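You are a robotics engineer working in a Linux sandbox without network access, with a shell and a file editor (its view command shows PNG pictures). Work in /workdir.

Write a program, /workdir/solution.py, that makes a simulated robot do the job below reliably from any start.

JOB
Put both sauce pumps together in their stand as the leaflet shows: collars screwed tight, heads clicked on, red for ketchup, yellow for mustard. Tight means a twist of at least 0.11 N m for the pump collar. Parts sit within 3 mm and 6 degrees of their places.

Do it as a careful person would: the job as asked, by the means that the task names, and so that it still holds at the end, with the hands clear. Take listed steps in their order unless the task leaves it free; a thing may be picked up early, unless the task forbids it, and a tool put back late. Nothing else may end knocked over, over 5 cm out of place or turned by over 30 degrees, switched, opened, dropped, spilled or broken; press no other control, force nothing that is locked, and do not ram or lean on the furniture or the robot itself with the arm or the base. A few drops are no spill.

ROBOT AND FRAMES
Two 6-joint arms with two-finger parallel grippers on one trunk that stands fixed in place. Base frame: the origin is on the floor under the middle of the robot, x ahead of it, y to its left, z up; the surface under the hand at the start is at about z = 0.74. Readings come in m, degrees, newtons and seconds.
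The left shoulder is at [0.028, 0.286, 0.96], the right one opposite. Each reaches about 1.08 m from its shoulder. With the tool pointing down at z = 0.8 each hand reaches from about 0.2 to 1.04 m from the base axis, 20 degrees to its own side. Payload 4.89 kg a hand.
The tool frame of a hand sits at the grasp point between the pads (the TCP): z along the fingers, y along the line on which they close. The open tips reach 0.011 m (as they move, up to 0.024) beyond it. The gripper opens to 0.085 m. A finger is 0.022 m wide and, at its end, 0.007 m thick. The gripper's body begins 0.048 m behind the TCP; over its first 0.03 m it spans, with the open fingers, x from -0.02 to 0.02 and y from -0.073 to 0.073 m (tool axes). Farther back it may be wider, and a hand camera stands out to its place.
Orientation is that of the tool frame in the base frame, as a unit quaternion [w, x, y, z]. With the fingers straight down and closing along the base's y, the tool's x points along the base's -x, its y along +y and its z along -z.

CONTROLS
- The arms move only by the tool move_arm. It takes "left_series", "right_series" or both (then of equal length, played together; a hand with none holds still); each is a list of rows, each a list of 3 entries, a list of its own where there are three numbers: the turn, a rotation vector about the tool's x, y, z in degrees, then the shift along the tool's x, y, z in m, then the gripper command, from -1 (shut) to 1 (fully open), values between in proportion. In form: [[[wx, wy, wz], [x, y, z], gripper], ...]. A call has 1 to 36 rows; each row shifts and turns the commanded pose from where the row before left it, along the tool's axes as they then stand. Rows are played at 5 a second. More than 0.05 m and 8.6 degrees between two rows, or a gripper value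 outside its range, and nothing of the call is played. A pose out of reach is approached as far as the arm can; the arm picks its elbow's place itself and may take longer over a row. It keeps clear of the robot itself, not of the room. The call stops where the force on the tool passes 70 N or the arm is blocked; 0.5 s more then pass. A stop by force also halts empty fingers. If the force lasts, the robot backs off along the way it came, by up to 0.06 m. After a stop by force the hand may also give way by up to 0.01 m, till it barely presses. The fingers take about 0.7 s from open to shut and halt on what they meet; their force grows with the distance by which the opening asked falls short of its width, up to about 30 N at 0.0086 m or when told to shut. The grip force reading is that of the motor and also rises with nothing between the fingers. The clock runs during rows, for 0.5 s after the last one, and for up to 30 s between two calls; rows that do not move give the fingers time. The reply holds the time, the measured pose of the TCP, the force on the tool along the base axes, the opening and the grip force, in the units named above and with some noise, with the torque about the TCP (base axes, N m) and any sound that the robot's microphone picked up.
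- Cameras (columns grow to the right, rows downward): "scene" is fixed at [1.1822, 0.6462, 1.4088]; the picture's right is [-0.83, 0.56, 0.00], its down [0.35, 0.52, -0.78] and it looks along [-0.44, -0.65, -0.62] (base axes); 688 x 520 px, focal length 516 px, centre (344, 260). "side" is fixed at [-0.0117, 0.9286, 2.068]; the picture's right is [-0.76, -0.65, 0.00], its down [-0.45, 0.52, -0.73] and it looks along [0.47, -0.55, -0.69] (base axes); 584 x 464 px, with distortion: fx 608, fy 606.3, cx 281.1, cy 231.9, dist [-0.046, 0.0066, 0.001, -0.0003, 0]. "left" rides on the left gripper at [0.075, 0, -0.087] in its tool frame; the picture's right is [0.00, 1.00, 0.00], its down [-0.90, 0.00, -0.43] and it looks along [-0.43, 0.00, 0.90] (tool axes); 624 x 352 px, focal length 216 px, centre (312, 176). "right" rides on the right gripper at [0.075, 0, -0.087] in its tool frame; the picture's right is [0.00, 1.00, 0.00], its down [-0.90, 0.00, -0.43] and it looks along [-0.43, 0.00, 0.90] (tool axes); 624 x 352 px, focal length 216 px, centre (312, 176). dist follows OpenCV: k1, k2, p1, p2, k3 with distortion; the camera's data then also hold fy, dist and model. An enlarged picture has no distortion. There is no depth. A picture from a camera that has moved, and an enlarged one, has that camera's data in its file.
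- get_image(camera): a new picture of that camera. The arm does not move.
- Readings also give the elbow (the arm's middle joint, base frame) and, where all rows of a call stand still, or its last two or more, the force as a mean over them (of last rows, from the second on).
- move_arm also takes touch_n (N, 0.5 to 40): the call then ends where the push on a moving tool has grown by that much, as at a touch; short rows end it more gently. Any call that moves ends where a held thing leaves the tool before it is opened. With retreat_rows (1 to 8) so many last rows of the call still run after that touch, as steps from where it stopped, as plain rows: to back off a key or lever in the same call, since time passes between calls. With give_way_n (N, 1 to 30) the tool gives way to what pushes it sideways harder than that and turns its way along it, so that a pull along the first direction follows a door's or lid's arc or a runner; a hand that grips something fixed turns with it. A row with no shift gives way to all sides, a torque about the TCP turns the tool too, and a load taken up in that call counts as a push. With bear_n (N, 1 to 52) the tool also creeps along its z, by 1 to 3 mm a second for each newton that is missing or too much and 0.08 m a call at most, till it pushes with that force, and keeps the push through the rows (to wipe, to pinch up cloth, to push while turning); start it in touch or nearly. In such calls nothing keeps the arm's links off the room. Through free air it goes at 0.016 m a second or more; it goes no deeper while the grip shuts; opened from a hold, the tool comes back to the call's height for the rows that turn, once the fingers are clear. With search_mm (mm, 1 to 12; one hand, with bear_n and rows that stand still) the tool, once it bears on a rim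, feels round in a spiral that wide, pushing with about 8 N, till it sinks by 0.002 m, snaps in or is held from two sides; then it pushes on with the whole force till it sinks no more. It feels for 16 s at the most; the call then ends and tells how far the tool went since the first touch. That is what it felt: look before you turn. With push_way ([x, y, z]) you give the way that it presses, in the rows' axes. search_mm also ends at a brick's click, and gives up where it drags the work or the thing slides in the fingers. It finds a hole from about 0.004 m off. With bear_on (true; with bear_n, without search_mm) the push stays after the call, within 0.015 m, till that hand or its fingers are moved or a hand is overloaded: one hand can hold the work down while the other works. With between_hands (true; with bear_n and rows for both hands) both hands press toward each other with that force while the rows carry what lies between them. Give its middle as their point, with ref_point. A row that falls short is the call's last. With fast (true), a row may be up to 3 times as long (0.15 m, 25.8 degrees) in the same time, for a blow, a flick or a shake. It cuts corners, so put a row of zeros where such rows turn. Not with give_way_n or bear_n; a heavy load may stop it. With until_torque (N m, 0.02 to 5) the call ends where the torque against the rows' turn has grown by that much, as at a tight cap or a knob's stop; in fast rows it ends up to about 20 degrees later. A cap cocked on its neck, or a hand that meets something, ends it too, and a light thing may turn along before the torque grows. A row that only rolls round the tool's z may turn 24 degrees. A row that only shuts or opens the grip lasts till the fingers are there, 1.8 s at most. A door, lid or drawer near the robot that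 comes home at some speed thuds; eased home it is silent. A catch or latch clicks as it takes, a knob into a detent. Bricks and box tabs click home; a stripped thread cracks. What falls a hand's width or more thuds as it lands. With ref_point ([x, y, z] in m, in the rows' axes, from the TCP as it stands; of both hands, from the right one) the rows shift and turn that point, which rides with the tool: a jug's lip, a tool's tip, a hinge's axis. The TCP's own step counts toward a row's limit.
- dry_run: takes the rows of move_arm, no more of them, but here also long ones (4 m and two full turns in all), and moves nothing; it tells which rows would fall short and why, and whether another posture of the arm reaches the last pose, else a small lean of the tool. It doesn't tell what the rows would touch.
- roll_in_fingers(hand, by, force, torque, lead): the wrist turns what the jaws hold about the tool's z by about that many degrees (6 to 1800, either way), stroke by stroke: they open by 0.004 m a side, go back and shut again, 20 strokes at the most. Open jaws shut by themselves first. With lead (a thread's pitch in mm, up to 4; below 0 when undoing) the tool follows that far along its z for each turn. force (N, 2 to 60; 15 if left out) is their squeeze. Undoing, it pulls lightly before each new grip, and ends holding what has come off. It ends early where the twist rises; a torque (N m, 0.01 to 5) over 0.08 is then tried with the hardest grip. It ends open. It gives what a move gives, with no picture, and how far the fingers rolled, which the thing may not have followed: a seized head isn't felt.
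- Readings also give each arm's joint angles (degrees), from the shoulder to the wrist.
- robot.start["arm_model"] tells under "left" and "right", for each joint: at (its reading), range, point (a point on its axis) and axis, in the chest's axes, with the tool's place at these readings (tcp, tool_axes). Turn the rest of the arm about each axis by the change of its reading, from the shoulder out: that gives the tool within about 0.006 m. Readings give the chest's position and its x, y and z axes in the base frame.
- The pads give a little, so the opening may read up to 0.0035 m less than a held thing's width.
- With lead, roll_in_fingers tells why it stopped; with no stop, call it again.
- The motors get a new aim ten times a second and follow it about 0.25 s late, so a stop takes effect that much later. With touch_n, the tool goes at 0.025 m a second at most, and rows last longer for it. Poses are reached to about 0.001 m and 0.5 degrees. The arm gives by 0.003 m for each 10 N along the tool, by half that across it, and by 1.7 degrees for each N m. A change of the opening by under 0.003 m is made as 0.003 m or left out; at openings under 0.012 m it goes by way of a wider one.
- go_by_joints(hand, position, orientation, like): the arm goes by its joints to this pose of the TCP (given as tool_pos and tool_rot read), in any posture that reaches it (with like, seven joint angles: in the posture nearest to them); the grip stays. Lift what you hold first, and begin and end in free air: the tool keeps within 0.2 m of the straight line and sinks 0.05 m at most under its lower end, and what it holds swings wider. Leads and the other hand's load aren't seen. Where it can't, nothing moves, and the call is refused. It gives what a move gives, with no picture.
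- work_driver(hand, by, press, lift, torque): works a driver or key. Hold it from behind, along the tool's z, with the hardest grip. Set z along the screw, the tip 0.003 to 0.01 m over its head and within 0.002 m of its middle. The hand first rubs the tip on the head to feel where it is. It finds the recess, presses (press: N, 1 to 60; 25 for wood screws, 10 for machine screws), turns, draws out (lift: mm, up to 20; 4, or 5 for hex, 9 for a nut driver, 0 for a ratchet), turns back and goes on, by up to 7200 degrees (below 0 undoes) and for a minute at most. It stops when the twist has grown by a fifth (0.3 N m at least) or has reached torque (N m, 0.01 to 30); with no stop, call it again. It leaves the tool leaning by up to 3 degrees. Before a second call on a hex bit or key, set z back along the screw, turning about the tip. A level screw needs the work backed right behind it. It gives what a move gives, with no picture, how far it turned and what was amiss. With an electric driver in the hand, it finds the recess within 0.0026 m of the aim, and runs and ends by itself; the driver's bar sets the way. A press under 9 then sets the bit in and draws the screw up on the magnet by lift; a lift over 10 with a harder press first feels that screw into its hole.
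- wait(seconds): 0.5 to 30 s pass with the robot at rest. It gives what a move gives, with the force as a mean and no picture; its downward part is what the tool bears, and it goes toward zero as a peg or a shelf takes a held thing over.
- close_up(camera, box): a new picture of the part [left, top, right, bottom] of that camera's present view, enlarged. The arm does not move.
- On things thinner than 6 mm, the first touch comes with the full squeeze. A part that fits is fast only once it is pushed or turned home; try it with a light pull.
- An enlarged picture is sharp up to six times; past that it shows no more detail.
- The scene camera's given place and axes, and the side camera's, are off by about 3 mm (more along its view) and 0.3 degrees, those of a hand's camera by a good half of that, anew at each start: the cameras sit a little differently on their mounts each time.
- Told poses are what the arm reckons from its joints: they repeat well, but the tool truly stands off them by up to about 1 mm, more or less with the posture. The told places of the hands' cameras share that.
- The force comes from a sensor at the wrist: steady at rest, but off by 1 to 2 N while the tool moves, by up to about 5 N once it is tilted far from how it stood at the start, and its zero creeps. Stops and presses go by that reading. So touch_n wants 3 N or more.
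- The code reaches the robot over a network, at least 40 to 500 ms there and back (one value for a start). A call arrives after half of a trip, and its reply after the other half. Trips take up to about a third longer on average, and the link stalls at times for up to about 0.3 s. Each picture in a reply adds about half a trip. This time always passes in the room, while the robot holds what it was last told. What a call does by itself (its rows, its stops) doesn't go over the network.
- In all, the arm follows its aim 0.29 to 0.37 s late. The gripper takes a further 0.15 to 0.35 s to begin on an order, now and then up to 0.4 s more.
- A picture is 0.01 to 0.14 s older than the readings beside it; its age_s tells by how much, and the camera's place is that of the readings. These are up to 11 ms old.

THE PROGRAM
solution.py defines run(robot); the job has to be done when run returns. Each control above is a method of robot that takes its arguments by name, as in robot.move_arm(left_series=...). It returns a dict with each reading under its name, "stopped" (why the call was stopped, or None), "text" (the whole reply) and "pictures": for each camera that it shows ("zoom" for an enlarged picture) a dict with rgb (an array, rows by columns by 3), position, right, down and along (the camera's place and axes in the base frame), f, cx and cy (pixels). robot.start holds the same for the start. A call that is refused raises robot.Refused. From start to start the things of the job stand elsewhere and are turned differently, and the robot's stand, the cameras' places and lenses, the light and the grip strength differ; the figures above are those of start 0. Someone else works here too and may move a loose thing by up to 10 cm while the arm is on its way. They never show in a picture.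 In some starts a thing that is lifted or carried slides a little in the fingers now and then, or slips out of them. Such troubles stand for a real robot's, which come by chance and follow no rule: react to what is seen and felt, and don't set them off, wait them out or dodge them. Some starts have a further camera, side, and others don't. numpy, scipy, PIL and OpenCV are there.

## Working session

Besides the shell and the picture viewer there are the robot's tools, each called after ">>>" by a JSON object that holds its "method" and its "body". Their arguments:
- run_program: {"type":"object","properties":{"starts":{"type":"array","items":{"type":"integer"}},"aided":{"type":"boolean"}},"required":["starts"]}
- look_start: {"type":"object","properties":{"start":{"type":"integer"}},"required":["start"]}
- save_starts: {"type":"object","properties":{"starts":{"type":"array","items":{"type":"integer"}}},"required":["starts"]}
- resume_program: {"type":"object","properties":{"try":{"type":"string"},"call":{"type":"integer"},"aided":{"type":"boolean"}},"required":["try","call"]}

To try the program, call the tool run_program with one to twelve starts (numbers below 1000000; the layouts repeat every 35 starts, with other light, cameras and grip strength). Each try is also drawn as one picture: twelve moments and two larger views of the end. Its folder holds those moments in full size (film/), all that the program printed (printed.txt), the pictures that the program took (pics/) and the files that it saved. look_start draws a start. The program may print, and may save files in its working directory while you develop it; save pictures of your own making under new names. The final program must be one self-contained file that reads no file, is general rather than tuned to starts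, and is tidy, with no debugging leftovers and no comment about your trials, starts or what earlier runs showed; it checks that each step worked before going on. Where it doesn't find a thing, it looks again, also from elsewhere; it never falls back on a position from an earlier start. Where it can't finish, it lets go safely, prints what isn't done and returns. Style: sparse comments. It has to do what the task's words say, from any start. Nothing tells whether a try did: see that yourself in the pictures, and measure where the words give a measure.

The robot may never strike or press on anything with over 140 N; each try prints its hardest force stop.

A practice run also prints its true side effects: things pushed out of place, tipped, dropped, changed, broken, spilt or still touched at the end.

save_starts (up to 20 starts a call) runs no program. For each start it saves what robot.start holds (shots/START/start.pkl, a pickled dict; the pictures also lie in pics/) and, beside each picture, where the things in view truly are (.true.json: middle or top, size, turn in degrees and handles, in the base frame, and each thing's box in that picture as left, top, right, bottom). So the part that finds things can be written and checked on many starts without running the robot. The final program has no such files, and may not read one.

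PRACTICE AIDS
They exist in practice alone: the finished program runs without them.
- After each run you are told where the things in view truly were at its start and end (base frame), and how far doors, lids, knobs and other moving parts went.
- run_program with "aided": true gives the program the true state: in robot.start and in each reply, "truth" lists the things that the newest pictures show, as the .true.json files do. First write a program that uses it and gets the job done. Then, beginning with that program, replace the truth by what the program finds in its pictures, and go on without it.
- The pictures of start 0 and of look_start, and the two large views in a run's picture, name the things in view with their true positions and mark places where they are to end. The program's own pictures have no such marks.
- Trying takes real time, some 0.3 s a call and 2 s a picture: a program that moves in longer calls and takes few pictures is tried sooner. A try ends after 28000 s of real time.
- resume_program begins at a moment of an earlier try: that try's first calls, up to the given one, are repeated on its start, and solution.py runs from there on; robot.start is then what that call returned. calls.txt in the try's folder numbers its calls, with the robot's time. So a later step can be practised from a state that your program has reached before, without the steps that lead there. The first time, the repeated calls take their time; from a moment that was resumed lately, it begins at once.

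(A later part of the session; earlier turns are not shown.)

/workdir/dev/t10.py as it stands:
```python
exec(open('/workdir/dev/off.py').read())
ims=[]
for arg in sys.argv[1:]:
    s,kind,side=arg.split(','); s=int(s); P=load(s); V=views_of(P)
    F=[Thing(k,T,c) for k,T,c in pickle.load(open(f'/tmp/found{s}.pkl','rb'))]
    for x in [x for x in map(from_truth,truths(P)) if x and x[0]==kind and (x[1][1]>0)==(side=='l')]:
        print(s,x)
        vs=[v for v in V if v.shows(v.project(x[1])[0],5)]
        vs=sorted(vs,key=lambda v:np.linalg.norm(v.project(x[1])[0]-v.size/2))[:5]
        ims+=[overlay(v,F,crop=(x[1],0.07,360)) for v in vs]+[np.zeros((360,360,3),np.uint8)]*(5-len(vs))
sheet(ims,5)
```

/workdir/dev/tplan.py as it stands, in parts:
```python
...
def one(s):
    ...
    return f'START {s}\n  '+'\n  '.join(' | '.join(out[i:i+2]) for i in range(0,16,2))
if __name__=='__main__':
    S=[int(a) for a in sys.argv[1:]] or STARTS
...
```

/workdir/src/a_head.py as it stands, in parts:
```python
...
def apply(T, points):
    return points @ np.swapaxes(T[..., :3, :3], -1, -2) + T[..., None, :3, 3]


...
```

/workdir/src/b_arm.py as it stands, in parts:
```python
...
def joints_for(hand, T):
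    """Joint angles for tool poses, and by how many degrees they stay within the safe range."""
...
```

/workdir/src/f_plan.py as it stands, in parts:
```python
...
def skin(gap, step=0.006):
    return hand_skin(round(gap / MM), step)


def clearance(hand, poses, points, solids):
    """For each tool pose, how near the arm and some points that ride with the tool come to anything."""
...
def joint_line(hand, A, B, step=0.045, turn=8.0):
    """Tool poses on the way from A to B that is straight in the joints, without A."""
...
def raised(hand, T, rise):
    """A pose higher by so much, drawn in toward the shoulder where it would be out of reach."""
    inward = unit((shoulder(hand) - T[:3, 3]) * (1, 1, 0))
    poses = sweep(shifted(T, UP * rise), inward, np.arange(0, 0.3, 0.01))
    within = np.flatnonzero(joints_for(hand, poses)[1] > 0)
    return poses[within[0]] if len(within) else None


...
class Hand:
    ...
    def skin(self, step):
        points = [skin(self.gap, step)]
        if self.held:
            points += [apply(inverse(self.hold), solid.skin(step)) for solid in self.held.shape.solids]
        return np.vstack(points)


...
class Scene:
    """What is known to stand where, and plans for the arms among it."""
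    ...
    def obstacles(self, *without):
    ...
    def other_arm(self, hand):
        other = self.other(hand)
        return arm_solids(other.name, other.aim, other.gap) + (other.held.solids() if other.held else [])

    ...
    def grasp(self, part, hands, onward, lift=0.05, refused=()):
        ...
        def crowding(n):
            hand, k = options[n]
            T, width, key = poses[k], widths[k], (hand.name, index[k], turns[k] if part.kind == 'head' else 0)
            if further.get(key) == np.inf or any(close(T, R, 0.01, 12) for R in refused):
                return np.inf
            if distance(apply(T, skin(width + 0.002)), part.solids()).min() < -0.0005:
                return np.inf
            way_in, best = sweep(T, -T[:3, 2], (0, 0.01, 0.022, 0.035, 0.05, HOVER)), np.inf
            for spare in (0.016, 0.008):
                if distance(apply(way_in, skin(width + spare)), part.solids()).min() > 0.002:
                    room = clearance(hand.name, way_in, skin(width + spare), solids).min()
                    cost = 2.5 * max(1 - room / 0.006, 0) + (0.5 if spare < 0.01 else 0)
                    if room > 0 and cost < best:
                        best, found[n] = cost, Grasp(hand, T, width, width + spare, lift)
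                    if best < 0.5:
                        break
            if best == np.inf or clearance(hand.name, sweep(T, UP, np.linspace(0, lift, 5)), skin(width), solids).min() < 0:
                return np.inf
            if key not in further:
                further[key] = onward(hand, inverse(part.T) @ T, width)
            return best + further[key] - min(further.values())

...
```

```bash
cd /workdir && sed -i 's/return best + further\[key\] - min(further.values())/return best + further[key]/' src/f_plan.py && grep -E "NONE|TROUBLE|START" /tmp/plan.txt | grep -B1 -E "NONE|TROUBLE"; python3 dev/t10.py 15,plunger,l 7,barrel,r 0,ball,r 5,ball,r
```

```text
START 7
  barr l c0.1+0.0 t0 l0/0 d2 0.7s w73 0.0s r6,7,22 0.1s | barr r c4.5+0.0 t88 l47/45 d7 0.2s TROUBLE the right arm has no free way
START 8
  head l c1.9+3.0 t81 l39/45 d0 0.1s TROUBLE the left arm has no free way | head r c0.1+0.1 t0 l0/0 d0 0.9s w88 0.1s r23,8,9 0.1s
--
START 15
  plun NONE tilt 94 at [700.59 203.74 747.3 ] | plun r c0.0+0.0 t1 l1/0 d0 1.6s w78 0.0s r1,5,7 0.1s
--
START 34
  barr NONE tilt 87 at [724.85 -12.44 757.93] | barr r c0.1+0.0 t0 l0/0 d2 0.4s w69 0.0s r1,8,11 0.0s
15 ('plunger', array([0.7 , 0.2 , 0.75]), 95, 5.0)
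7 ('barrel', array([ 0.67, -0.41,  0.76]), 87, -84.0)
0 ('ball', array([ 0.83, -0.2 ,  0.75]), 131, -21.0)
5 ('ball', array([ 0.76, -0.15,  0.75]), 0, -167.0)
```

View /tmp/m.png

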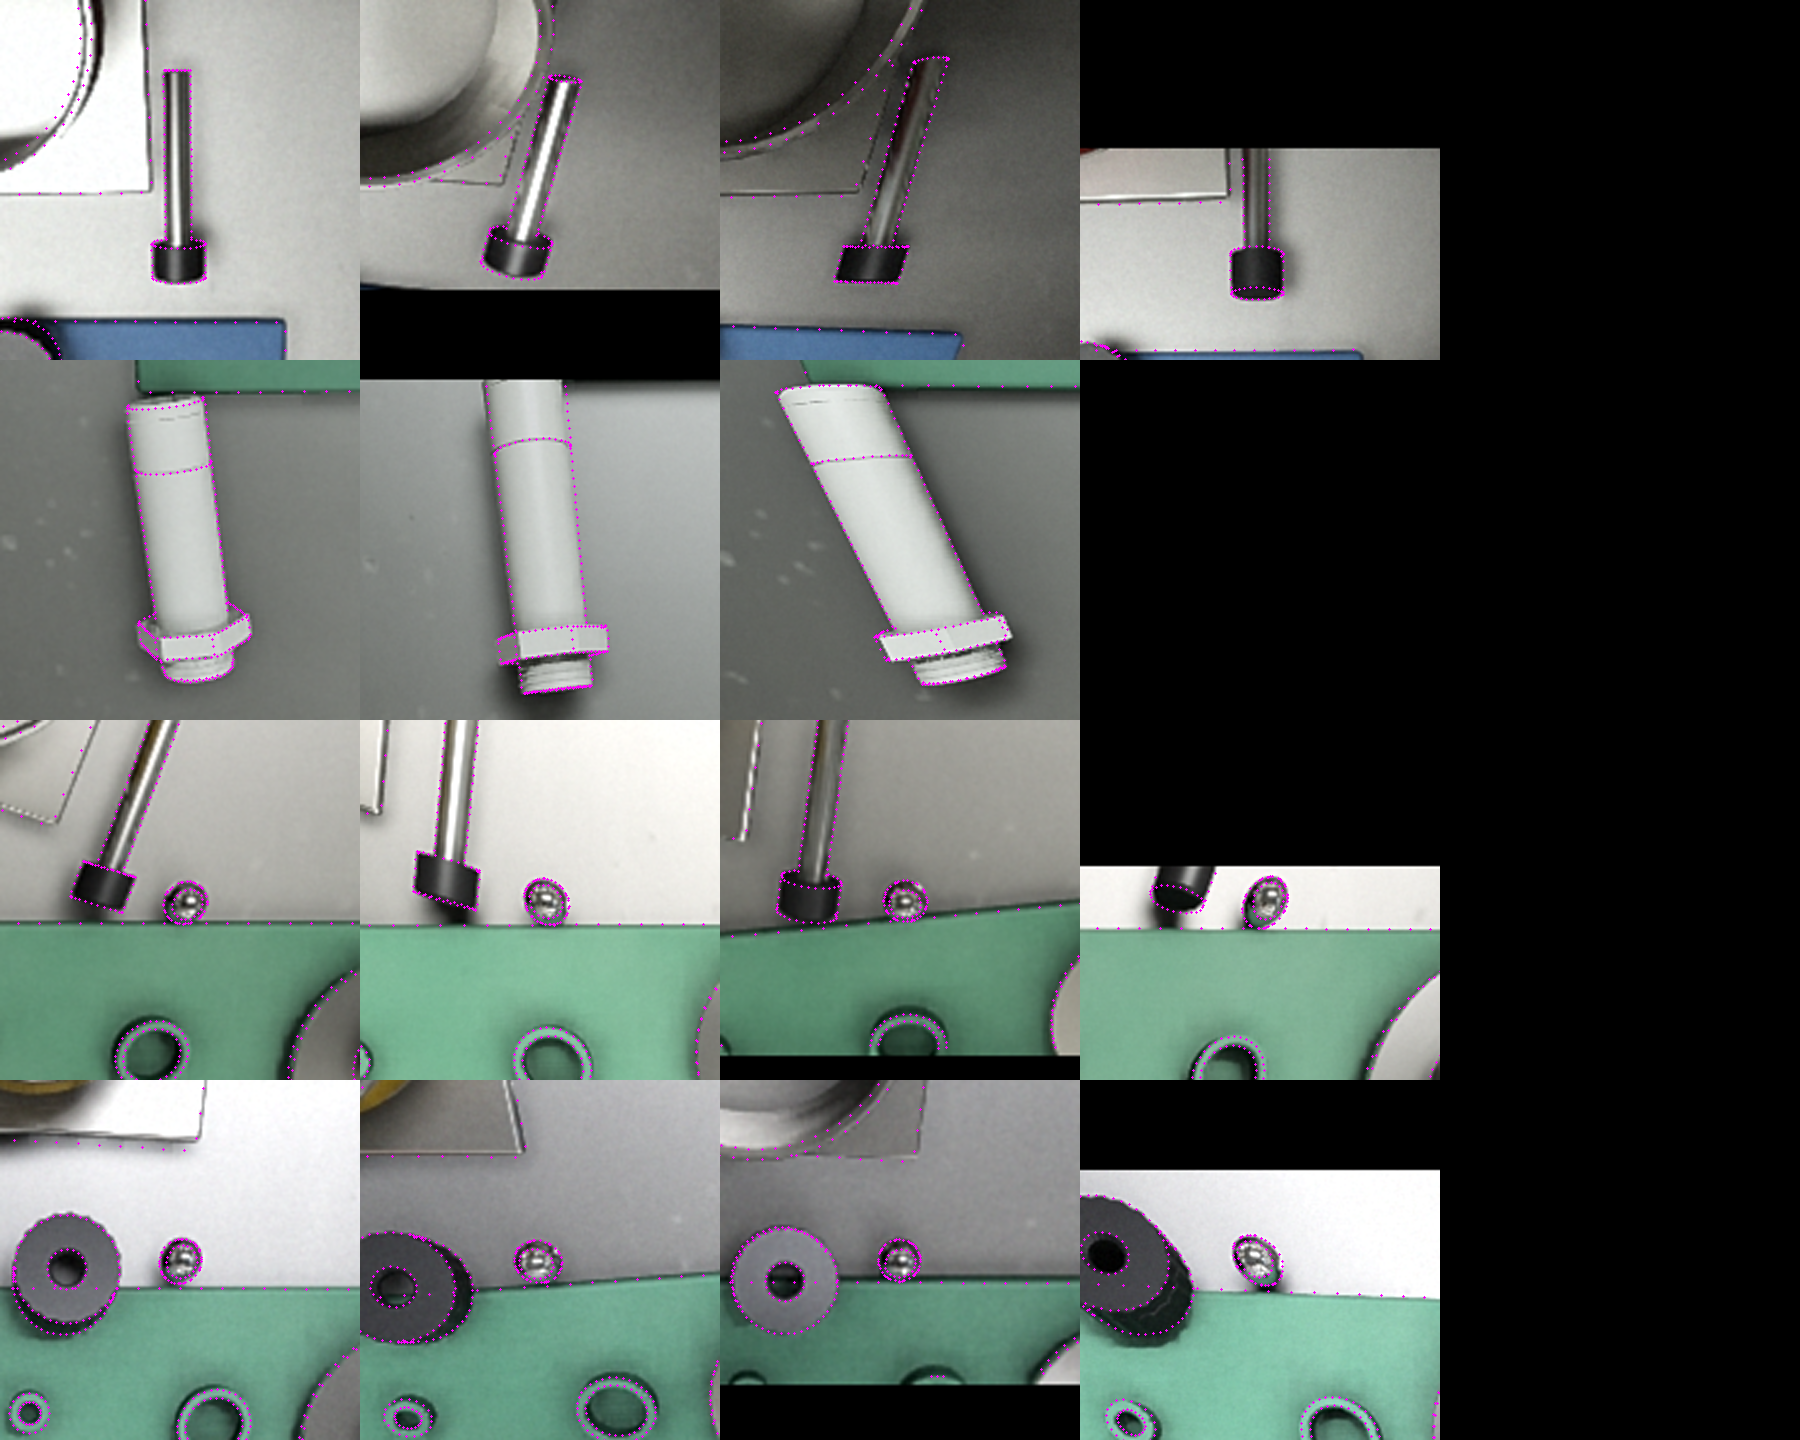

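```bash
cd /workdir && cat > /tmp/d4.py <<'E'
exec(open('/workdir/dev/tplan.py').read().replace("if __name__","if 0 and __name__"))
old=Scene.route
def route(self,hand,goal):
    try: return old(self,hand,goal)
    except Trouble:
        pts=hand.skin(0.012); sol=self.obstacles()+self.other_arm(hand)
        for T in (hand.aim,goal):
            print(T[:3,3]*1000,T[:3,2],joints_for(hand.name,T),clearance(hand.name,T,pts,sol)*1000,apply(T,pts)[:,2].min(),hand.held)
            for dz in (0.05,0.1,0.15,0.2):
                R=raised(hand.name,T,dz)
                print('   ',dz,None if R is None else (R[:3,3]*1000,joints_for(hand.name,R)[0],clearance(hand.name,joint_line(hand.name,T,R,0.025,6),pts,sol)*1000))
        raise
Scene.route=route
one(7); one(8)
E
python3 /tmp/d4.py
```

```text
[886.89 -48.9  927.73] [ 0.01  0.57 -0.82] (array([  6.74,  57.86,  42.45, 105.93,  55.31, -25.35]), np.float64(28.450901826510034)) 30.0 0.8920552388259099 None
    0.05 (array([886.89, -48.9 , 977.73]), array([  6.74,  56.54,  37.61,  99.78,  55.31, -25.35]), array([30., 30., 30.]))
    0.1 (array([ 886.89,  -48.9 , 1027.73]), array([  6.74,  56.42,  30.52,  92.57,  55.31, -25.35]), array([30., 30., 30., 30., 30.]))
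    0.15 (array([ 886.89,  -48.9 , 1077.73]), array([  6.74,  58.59,  18.97,  83.19,  55.31, -25.35]), array([30., 30., 30., 30., 30., 30., 30.]))
    0.2 (array([ 868.65,  -57.09, 1127.73]), array([  6.33,  55.79,  16.78,  77.91,  55.27, -25.85]), array([30., 30., 30., 30., 30., 30., 30., 30., 30.]))
[ 704.71 -504.8   821.13] [-0.33  0.65 -0.69] (array([-28.54,  50.33,  66.71,  75.93,  65.62,  55.93]), np.float64(49.666772910044)) 0.7541439778657109 0.7889071167840038 None
    0.05 (array([ 704.71, -504.8 ,  871.13]), array([-28.54,  47.27,  64.48,  70.65,  65.62,  55.93]), array([0.54, 0.54, 0.75]))
    0.1 (array([ 704.71, -504.8 ,  921.13]), array([-28.54,  44.82,  61.24,  64.95,  65.62,  55.93]), array([ 0.13, -0.18, -0.18,  0.13,  0.75]))
    0.15 (array([ 704.71, -504.8 ,  971.13]), array([-28.54,  43.05,  56.87,  58.81,  65.62,  55.93]), array([-0.37, -1.11, -1.48, -1.47, -1.1 , -0.35,  0.75]))
    0.2 (array([ 704.71, -504.8 , 1021.13]), array([-28.54,  42.1 ,  51.18,  52.16,  65.62,  55.93]), array([-0.94, -2.21, -3.05, -3.46, -3.44, -3.01, -2.16, -0.91,  0.75]))
[847.94  94.87 979.69] [-0.14 -0.77 -0.62] (array([ 0.27, 52.78, 47.  , 87.27, 39.15, 76.58]), np.float64(27.145189819038862)) 30.0 0.9582900087244882 None
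    0.05 (array([ 847.94,   94.87, 1029.69]), array([ 0.27, 51.67, 41.7 , 80.87, 39.15, 76.58]), array([30., 30., 30.]))
    0.1 (array([ 847.94,   94.87, 1079.69]), array([ 0.27, 51.73, 34.28, 73.51, 39.15, 76.58]), array([30., 30., 30., 30., 30.]))
    0.15 (array([ 847.94,   94.87, 1129.69]), array([ 0.27, 53.84, 22.94, 64.27, 39.15, 76.58]), array([30., 30., 30., 30., 30., 30., 30.]))
    0.2 (array([ 829.45,  102.5 , 1179.69]), array([-0.27, 52.19, 18.29, 57.33, 39.26, 75.75]), array([30., 30., 30., 30., 30., 30., 30., 30., 30.]))
[814.98 523.33 826.2 ] [-0.39 -0.49 -0.78] (array([-23.33,  68.77,  27.22,  60.73,  73.09,  46.56]), np.float64(13.224944701317156)) 12.661862317815235 0.7964825768340641 None
    0.05 (array([814.98, 523.33, 876.2 ]), array([-23.33,  67.99,  21.47,  54.2 ,  73.09,  46.56]), array([12.43, 12.43, 12.66]))
    0.1 (array([805.07, 521.98, 926.2 ]), array([-23.51,  65.1 ,  19.92,  49.7 ,  73.19,  46.41]), array([12.5 , 12.59, 12.94, 13.54, 14.4 ]))
    0.15 (array([795.16, 520.62, 976.2 ]), array([-23.69,  63.8 ,  15.11,  43.56,  73.3 ,  46.25]), array([12.23, 12.1 , 12.29, 12.79, 13.6 , 14.72, 16.15]))
    0.2 (array([ 775.35,  517.91, 1026.2 ]), array([-24.07,  59.56,  15.99,  40.1 ,  73.52,  45.93]), array([12.22, 12.08, 12.24, 12.71, 13.49, 14.58, 15.97, 17.67, 19.67]))
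```

```bash
cd /workdir; ls -la src dev; wc -l src/*.py; cat src/a_head.py src/b_arm.py
```

```text
dev:
total 104
drwxr-xr-x 2 agent agent 4096 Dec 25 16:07 .
drwxr-xr-x 9 agent agent 4096 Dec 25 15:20 ..
-rw-r--r-- 1 agent agent 4275 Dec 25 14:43 base0.py
-rw-r--r-- 1 agent agent 4085 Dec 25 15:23 collect1.py
-rw-r--r-- 1 agent agent 1134 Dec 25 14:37 e1.py
-rw-r--r-- 1 agent agent 1448 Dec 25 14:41 e2.py
-rw-r--r-- 1 agent agent 2122 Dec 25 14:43 e3.py
-rw-r--r-- 1 agent agent 1592 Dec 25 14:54 e3h.py
-rw-r--r-- 1 agent agent  773 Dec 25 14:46 e4.py
-rw-r--r-- 1 agent agent  712 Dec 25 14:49 e5.py
-rw-r--r-- 1 agent agent 1073 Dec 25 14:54 e6.py
-rw-r--r-- 1 agent agent 1604 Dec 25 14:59 e7.py
-rw-r--r-- 1 agent agent 1716 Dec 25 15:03 e8.py
-rw-r--r-- 1 agent agent 2371 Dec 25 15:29 e9.py
-rwxr-xr-x 1 agent agent   93 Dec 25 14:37 mk.sh
-rw-r--r-- 1 agent agent  630 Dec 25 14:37 mont.py
-rw-r--r-- 1 agent agent 3289 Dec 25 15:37 off.py
-rw-r--r-- 1 agent agent  800 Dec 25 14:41 rect.py
-rw-r--r-- 1 agent agent  502 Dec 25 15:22 sheet.py
-rw-r--r-- 1 agent agent  313 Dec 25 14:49 sidev.py
-rw-r--r-- 1 agent agent  601 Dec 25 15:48 t10.py
-rw-r--r-- 1 agent agent  991 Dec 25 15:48 t11.py
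-rw-r--r-- 1 agent agent 1818 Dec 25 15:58 t7.py
-rw-r--r-- 1 agent agent  363 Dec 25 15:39 t9.py
-rw-r--r-- 1 agent agent 2445 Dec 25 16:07 tplan.py

src:
total 72
drwxr-xr-x 2 agent agent  4096 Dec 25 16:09 .
drwxr-xr-x 9 agent agent  4096 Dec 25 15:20 ..
-rw-r--r-- 1 agent agent  2745 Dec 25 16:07 a_head.py
-rw-r--r-- 1 agent agent  2754 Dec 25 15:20 b_arm.py
-rw-r--r-- 1 agent agent 10597 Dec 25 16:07 c_shapes.py
-rw-r--r-- 1 agent agent  8539 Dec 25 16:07 d_see.py
-rw-r--r-- 1 agent agent 11546 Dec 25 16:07 e_find.py
-rw-r--r-- 1 agent agent 17864 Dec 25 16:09 f_plan.py
  105 src/a_head.py
   55 src/b_arm.py
  220 src/c_shapes.py
  162 src/d_see.py
  204 src/e_find.py
  347 src/f_plan.py
 1093 total
"""Assembles two sauce pumps in their stand, using the hand cameras and the wrist force sensors."""
from functools import lru_cache

import cv2
import numpy as np
from scipy.spatial.transform import Rotation

MM = 0.001
TABLE = 0.74
EX, EY, UP = np.eye(3)
SIDE = {'left': 1, 'right': -1}
OTHER = {'left': 'right', 'right': 'left'}


class Trouble(Exception):
    pass


# ---------------------------------------------------------------- poses

def unit(v):
    v = np.asarray(v, float)
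    return v / np.maximum(np.linalg.norm(v, axis=-1, keepdims=True), 1e-12)


def dot(a, b):
    return np.sum(a * b, axis=-1)


def heading(degrees):
    a = np.radians(degrees)
    return np.stack([np.cos(a), np.sin(a), np.zeros_like(a)], -1)


def bearing(v):
    return np.degrees(np.arctan2(v[..., 1], v[..., 0]))


def wrap(degrees, period=360):
    return (degrees + period / 2) % period - period / 2


def angle(a, b):
    return np.degrees(np.arccos(np.clip(dot(unit(a), unit(b)), -1, 1)))


def pose(position=(0, 0, 0), turn=(0, 0, 0)):
    """A 4x4 pose from a position and a rotation vector in degrees."""
    T = np.eye(4)
    T[:3, :3] = Rotation.from_rotvec(turn, degrees=True).as_matrix()
    T[:3, 3] = position
    return T


def frame(position, z, x):
    """The pose whose z axis is z and whose x axis comes nearest to x."""
    position, z, x = np.broadcast_arrays(position, unit(z), x)
    x = unit(x - z * dot(z, x)[..., None])
    T = np.zeros(z.shape[:-1] + (4, 4))
    T[..., :3, :], T[..., 3, 3] = np.stack([x, np.cross(z, x), z, position], -1), 1
    return T


def spin(degrees):
    return frame(np.zeros(3), UP, heading(np.asarray(degrees, float)))


def inverse(T):
    return np.linalg.inv(T)


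def apply(T, points):
    return points @ np.swapaxes(T[..., :3, :3], -1, -2) + T[..., None, :3, 3]


def at(T, x=0.0, y=0.0, z=0.0):
    return T[..., :3, :] @ np.array([x, y, z, 1.0])


def shifted(T, shift):
    T = T.copy()
    T[..., :3, 3] += shift
    return T


def turned(T, point, turn):
    """T turned about a point by a rotation vector, both in the base frame."""
    return pose(point, turn) @ shifted(T, -np.asarray(point))


def turn_between(A, B):
    return Rotation.from_matrix(A[:3, :3].T @ B[:3, :3]).as_rotvec(degrees=True)


def close(A, B, shift, turn):
    return np.linalg.norm(A[:3, 3] - B[:3, 3]) < shift and np.linalg.norm(turn_between(A, B)) < turn


def line(A, B, step=0.04, turn=8.0):
    """Poses on the straight way from A to B, without A."""
    shift, rotvec = B[:3, 3] - A[:3, 3], turn_between(A, B)
    n = int(max(1, np.ceil(np.linalg.norm(shift) / step), np.ceil(np.linalg.norm(rotvec) / turn)))
    return [shifted(A @ pose(turn=rotvec * k / n), shift * k / n) for k in range(1, n + 1)]


# ---------------------------------------------------------------- the arms

UPPER_ARM, FOREARM, ARM_OFFSET, WRIST, HAND = 0.425, 0.3922, 0.1337, 0.1, 0.242
JOINT_LOW = np.array([-120, -60, 14, -55, 12, -170])
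JOINT_HIGH = np.array([120, 100, 150, 262, 168, 170])


def shoulder(hand):
    return np.array([0.06, 0.42 * SIDE[hand], 0.96])


def joints_for(hand, T):
    """Joint angles for tool poses, and by how many degrees they stay within the safe range."""
    side, x, z = SIDE[hand], T[..., :3, 0], T[..., :3, 2]
    wrist = T[..., :3, 3] - HAND * z - shoulder(hand)
    radius = np.hypot(wrist[..., 0], wrist[..., 1])
    pan = bearing(wrist) + side * np.degrees(np.arcsin(np.minimum(ARM_OFFSET / radius, 1)))
    out, across = heading(pan), heading(pan + 90)
    link = unit(np.cross(z, across))
    far, high = dot(wrist - WRIST * link, out), (wrist - WRIST * link)[..., 2]
    bend = (far ** 2 + high ** 2 - UPPER_ARM ** 2 - FOREARM ** 2) / (2 * UPPER_ARM * FOREARM)
    elbow = np.arccos(np.clip(bend, -1, 1))
    lift = np.arctan2(far, high) - np.arctan2(FOREARM * np.sin(elbow), UPPER_ARM + FOREARM * np.cos(elbow))
    pitch = np.arctan2(link[..., 2], dot(link, out))
    swing = np.pi / 2 + side * np.arcsin(np.clip(dot(z, across), -1, 1))
    roll = side * np.arctan2(dot(np.cross(link, x), z), -dot(link, x))
    q = np.degrees(np.stack([-side * np.radians(pan), lift, elbow, lift + elbow + pitch, swing, roll], -1))
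    return q, np.minimum(q - JOINT_LOW, JOINT_HIGH - q).min(-1)


def arm_at(hand, q):
    """Tool poses for joint angles, and the corners of the arm from the shoulder to the gripper."""
    side = SIDE[hand]
    out, across = heading(-side * q[..., 0]), heading(90 - side * q[..., 0])
    _, lift, elbow, wrist, swing, roll = np.moveaxis(np.radians(q)[..., None], -2, 0)
    pitch, swing, roll = wrist - lift - elbow, side * (swing - np.pi / 2), side * roll
    first = shoulder(hand) + UPPER_ARM * (np.sin(lift) * out + np.cos(lift) * UP)
    second = first + FOREARM * (np.sin(lift + elbow) * out + np.cos(lift + elbow) * UP)
    third = second - side * ARM_OFFSET * across
    link = np.cos(pitch) * out + np.sin(pitch) * UP
    z = np.cos(swing) * np.cross(across, link) + np.sin(swing) * across
    x = -np.cos(roll) * link + np.sin(roll) * np.cross(z, link)
    fourth = third + WRIST * link
    T = np.zeros(q.shape[:-1] + (4, 4))
    T[..., :3, :] = np.stack([x, np.cross(z, x), z, fourth + HAND * z], -1)
    T[..., 3, 3] = 1
    corners = [shoulder(hand) + 0 * z, first, second, third, fourth, fourth + 0.1 * z]
    return T, np.stack(corners, -2)


def fingertip(gap):
    """How far the fingers reach beyond the TCP at this opening."""
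    return -0.0329 + np.sqrt(0.0572 ** 2 - (gap / 2 - 0.0054) ** 2)
```

```bash
cd /workdir; cat src/c_shapes.py
```

```text
# ---------------------------------------------------------------- shapes (given in mm)

class Tube:
    def __init__(self, inner, outer, z0, z1, T=np.eye(4)):
        self.inner, self.outer, self.half = inner * MM, outer * MM, (z1 - z0) * MM / 2
        self.T = T @ pose((0, 0, (z0 + z1) * MM / 2))
        self.reach = np.hypot(self.outer, self.half)

    def distance(self, p):
        r = np.hypot(p[..., 0], p[..., 1])
        a = np.maximum(r - self.outer, self.inner - r) if self.inner else r - self.outer
        b = np.abs(p[..., 2]) - self.half
        return np.hypot(np.maximum(a, 0), np.maximum(b, 0)) + np.minimum(np.maximum(a, b), 0)

    def blocks(self, p, way, slack):
        ends = (np.array([[-1], [1]]) * (self.half - slack) - p[:, 2]) / (way[:, 2] + 1e-12)
        t0, t1 = np.maximum(ends.min(0), 0), np.minimum(ends.max(0), 1)
        nearest = -dot(p[:, :2], way[:, :2]) / (dot(way[:, :2], way[:, :2]) + 1e-12)
        t = np.stack([t0, t1, np.clip(nearest, t0, t1)])
        r = np.hypot(p[:, 0] + t * way[:, 0], p[:, 1] + t * way[:, 1])
        hollow = self.inner + slack if self.inner else 0
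        return (t0 < t1) & (r.min(0) < self.outer - slack) & (r.max(0) > hollow)

    def skin(self, step):
        heights = np.linspace(-self.half, self.half, int(np.ceil(2 * self.half / step)) + 1)
        return apply(self.T, np.vstack([around(self.outer, z, int(6 * self.outer / step) + 6) for z in heights]))


class Ball:
    def __init__(self, radius):
        self.reach = radius

    def distance(self, p):
        return np.linalg.norm(p, axis=-1) - self.reach


class Box:
    def __init__(self, x, y, z, T=np.eye(4)):
        low, high = np.sort(np.array([x, y, z]) * MM).T
        self.half = (high - low) / 2
        self.T = T @ pose((low + high) / 2)
        self.reach = np.linalg.norm(self.half)

    def distance(self, p):
        q = np.abs(p) - self.half
        return np.linalg.norm(np.maximum(q, 0), axis=-1) + np.minimum(q.max(-1), 0)

    def blocks(self, p, way, slack):
        ends = (np.array([-1, 1])[:, None, None] * (self.half - slack) - p) / (way + 1e-12)
        return np.maximum(ends.min(0).max(1), 0) < np.minimum(ends.max(0).min(1), 1)

    def skin(self, step):
        axes = [np.linspace(-h, h, int(np.ceil(2 * h / step)) + 1) for h in self.half]
        p = np.stack(np.meshgrid(*axes), -1).reshape(-1, 3)
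        return apply(self.T, p[self.distance(p) > -1e-9])


# An edge sample is a row: point, tangent, radius, weight. With a radius it stands for the outline of a
# round body about that point, which depends on where the camera is.

def edges(points, tangents, radius=0.0, weight=1.0):
    out = np.zeros((len(points), 8))
    out[:, :3], out[:, 3:6], out[:, 6], out[:, 7] = points * MM, unit(tangents), radius * MM, weight
    return out


def outline(points, tangents, radius, weight=1.0):
    return np.vstack([edges(points, tangents, radius * side, weight) for side in (1, -1)])


def circle(r, z, weight=1.0, x=0.0, y=0.0):
    n = int(np.clip(2.5 * r, 20, 64))
    a = np.arange(n) * 360 / n
    return edges(r * heading(a) + (x, y, z), heading(a + 90), 0, weight * r * 2.5 / n)


def stroke(a, b, radius=0.0, weight=1.0, step=2.5):
    a, b = np.array(a, float), np.array(b, float)
    n = max(2, int(np.linalg.norm(b - a) / step))
    points = a + (b - a) * (np.arange(n)[:, None] + 0.5) / n
    if np.any(radius):
        return outline(points, b - a, np.linspace(*np.broadcast_to(radius, 2), n), weight)
    return edges(points, b - a, 0, weight)


def wall(radius, z0, z1, weight=1.0):
    return stroke((0, 0, z0), (0, 0, z1), radius, weight)


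def polygon(corners, weight=1.0, step=2.5):
    return np.vstack([stroke(a, b, 0, weight, step) for a, b in zip(corners, np.roll(corners, 1, 0))])


def rectangle(x, y, z, weight=1.0, step=8.0):
    return polygon(np.array([(x, y, z), (-x, y, z), (-x, -y, z), (x, -y, z)]), weight, step)


def hexagon(z):
    return 22.5 * heading(30 + 60 * np.arange(6)) + (0, 0, z)


def coil():
    turns = np.linspace(0, 8, 153)
    points = 9.15 * heading(360 * turns) + np.outer(np.interp(turns, (0, 0.9, 7.1, 8), (0.8, 2, 48, 49.2)), UP)
    return outline(points, np.gradient(points, axis=0), 0.85, 0.5)


def sphere(r):
    k = np.arange(24)
    z = (k + 0.5) / 24
    return outline(np.tile((0.0, 0.0, r), (24, 1)), np.sqrt(1 - z * z)[:, None] * heading(137.5 * k) + np.outer(z, UP), r)


class Shape:
    """Solids, edges, and patches of surface: (the looks that a patch may have, the share expected, its points)."""

    def __init__(self, solids, lines, height, *patches):
        self.solids, self.edges, self.height = solids, np.vstack(lines), height * MM
        self.patches = [(looks.split(), share, np.vstack(points) * MM) for looks, share, *points in patches]


def around(r, z, n=8, x=0):
    return r * heading(np.arange(n) * 360 / n) + (x, 0, z)


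def board(side):
    rings = [(-20.5, -69.5, 11.5, 14.7, 16), (-20.5, 0.5, 12, 15.3, 23), (-20.5, 75.5, 16, 19.3, 26), (-95.5, -74.5, 4.5, 8, 15)]
    solids = [Tube(inner, outer, 8, top, pose((x * MM, side * y * MM, 0))) for x, y, inner, outer, top in rings]
    rims = [circle(r, top, 1, x, side * y) for x, y, inner, outer, top in rings for r in (inner, outer)]
    return Shape([Box((-139.5, 139.5), (-121.5, 121.5), (0, 8)), *solids], [rectangle(139.5, 121.5, 8, 2), *rims], 8,
                 ('blue green', 0.5, around(100, 8, 12)))


def leaflet():
    page = frame((0, 0, 0), (-np.sqrt(3), 0, 1), -EY)
    lines = [((-w, h, 0), (w, h, 0)) for w, h in ((211, 1), (201, 9), (201, 97))]
    lines += [((x, 9, 0), (x, 97, 0)) for x in (-211, -201, -101.5, 49.5, 201, 211)]
    lines = [stroke(*apply(page, np.array(ends)), step=8) for ends in lines]
    lines.append(polygon(apply(page, np.array([(59.5, 12, 0), (193.5, 12, 0), (193.5, 80, 0), (59.5, 80, 0)])), 2, 8))
    lines += [polygon(apply(page, around(26, 0, 12, x) + 46 * EY), 1, 7) for x in (93.5, 158.5)]
    spots = [(colour, 0.4, apply(page, around(4, 0, 4, x) + 46 * EY)) for colour, x in (('red', 93.5), ('yellow', 158.5))]
    return Shape([Box((-215, 215), (0, 310), (-100, 0), page)], lines, 0, *spots)


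SPOUT = frame((0, 0, 14.5 * MM), EX, UP)
WELLS = {'red': -58, 'yellow': 58}
SHAPES = {
    'jar': Shape([Tube(40.5, 44, 0, 85), Tube(0, 44, 0, 3)],
                 [circle(44, 85), circle(40.5, 85), circle(44, 1, 0.5), circle(40.5, 3, 0.3), wall(44, 2, 84, 0.7)], 85),
    'cover': Shape([Tube(14.8, 40, 0, 6), Tube(14.8, 46, 6, 10), Tube(14.8, 21.5, 10, 22)],
                   [circle(45.85, 10), circle(45.9, 6.4, 0.5), circle(21.4, 22), circle(21.5, 10.4, 0.7),
                    circle(16.5, 22), wall(21.45, 11, 21, 0.5)], 22),
    'barrel': Shape([Tube(0, 14.3, 0, 85), Tube(11, 14.3, 94, 106),
                     *(Box((-19.5, 19.5), (-11.25, 11.25), (85, 94), spin(way)) for way in (0, 60, 120))],
                    [circle(14, 106), circle(12.25, 106), circle(14.3, 1, 0.7), circle(14.3, 24, 0.3), wall(14.3, 2, 84, 0.8),
                     wall(14.5, 95, 105, 0.5), polygon(hexagon(94)), polygon(hexagon(85), 0.7),
                     *(stroke(a, b, 0, 0.7) for a, b in zip(hexagon(85), hexagon(94)))], 106),
    'ball': Shape([Tube(0, 7, 2, 14)], [sphere(8), circle(5.8, 11, 2)], 16, ('glitter', 1, around(5, 8), around(2, 8, 3))),
    'spring': Shape([Tube(8.4, 10, 0, 50)], [coil()], 50, ('glitter', 1, *(around(7, z, 4) for z in range(1, 50, 6)))),
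    'plunger': Shape([Tube(0, 10.5, 0, 14), Tube(0, 5, 14, 78)],
                     [circle(10.5, 14), circle(10.5, 0.5), wall(10.5, 1, 13), wall(5, 15, 77), circle(5, 78, 1.5)], 78,
                     ('dark', 0.4, around(10.5, 7), around(8, 14))),
    'collar': Shape([Tube(5.7, 19.5, 0, 17)], [circle(19.6, 17), circle(19.6, 0), wall(19.8, 1, 16), circle(7.2, 17)], 17,
                    ('dark', 0.4, around(13, 17), around(19.5, 8))),
    'head': Shape([Tube(0, 15, 0, 14), Tube(0, 16.9, 14, 22), Tube(0, 4.25, 15, 44, SPOUT)],
                  [outline(around(15.4, 20.5, 40), heading(np.arange(40) * 9 + 90), 1.5),
                   circle(15, 0), wall(15, 1, 10), wall((15, 16.9), 10, 20),
                   stroke((17, 0, 14.5), (34, 0, 14.5), 4.25, 1.5), stroke((35, 0, 14), (43, 0, 8.5), 4.25, 1.5)], 22,
                  ('red yellow', 0.5, around(10, 22), around(15, 6), [(x, 0, 18.7) for x in (22, 27, 32)])),
    'stand': Shape([Box((-122, 122), (-64, 64), (0, 2)),
                    *(Tube(inner, 49, 0, top, pose((x * MM, 0, 0))) for x in WELLS.values() for inner, top in ((45.5, 50), (0, 8)))],
                   [rectangle(122, 64, 2, 1.5), *(circle(r, 50, 1, x) for x in WELLS.values() for r in (45.5, 49))], 50,
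                   *((colour, 0.1, around(49.5, 26, 24, x), around(49.5, 33, 24, x)) for colour, x in WELLS.items())),
    'left board': board(1), 'right board': board(-1), 'leaflet': leaflet(),
}


def gripper_boxes(gap):
    tip, half = fingertip(gap) / MM, gap / MM / 2
    boxes = []
    for s in (1, -1):
        boxes += [Box((-11, 11), (s * half, s * (half + 7.5)), (tip - 38, tip - 2)),
                  Box((-9, 9), (s * half, s * (half + 7.5)), (tip - 2, tip)),
                  Box((-7, 7), (s * (half + 7.5), s * (half + 13)), (tip - 40, tip - 6)),
                  Box((-14, 14), (s * half, s * (half + 32)), (tip - 56, tip - 38))]
    wide = max(half + 33, 66)
    return boxes + [Box((-20, 20), (-wide, wide), (-100, tip - 56)), Box((-38, 38), (-38, 38), (-145, -98)),
                    Box((-56, -20), (-18, 18), (-127, -82)), Box((20, 101), (-22, 22), (-125, -84))]


class Thing:
    def __init__(self, kind, T, colour=None, shape=None):
        self.kind, self.T, self.colour = kind, T, colour
        self.shape = shape or SHAPES[kind]
        self.score = 0.0

    @property
    def axis(self):
        return self.T[:3, 2]

    @property
    def middle(self):
        return at(self.T, z=self.shape.height / 2)

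    def solids(self):
        return [(self.T @ s.T, s) for s in self.shape.solids]


def pads(gap):
    """The outline of the finger pads as the hand's own camera sees it."""
    tip, lines = fingertip(gap) / MM, []
    for side in (1, -1):
        inner, outer = side * gap / MM / 2, side * (gap / MM / 2 + 6.4)
        lines += [stroke((9.9, inner, tip - 0.9), (9.9, outer, tip - 0.9), weight=2, step=0.7),
                  stroke((7, inner, tip), (-7, inner, tip), step=1),
                  stroke((-11, inner, tip - 4), (-11, inner, tip - 30), step=1),
                  stroke((11, outer, tip - 4), (11, outer, tip - 12), step=1)]
    return Shape([], lines, 0)
```

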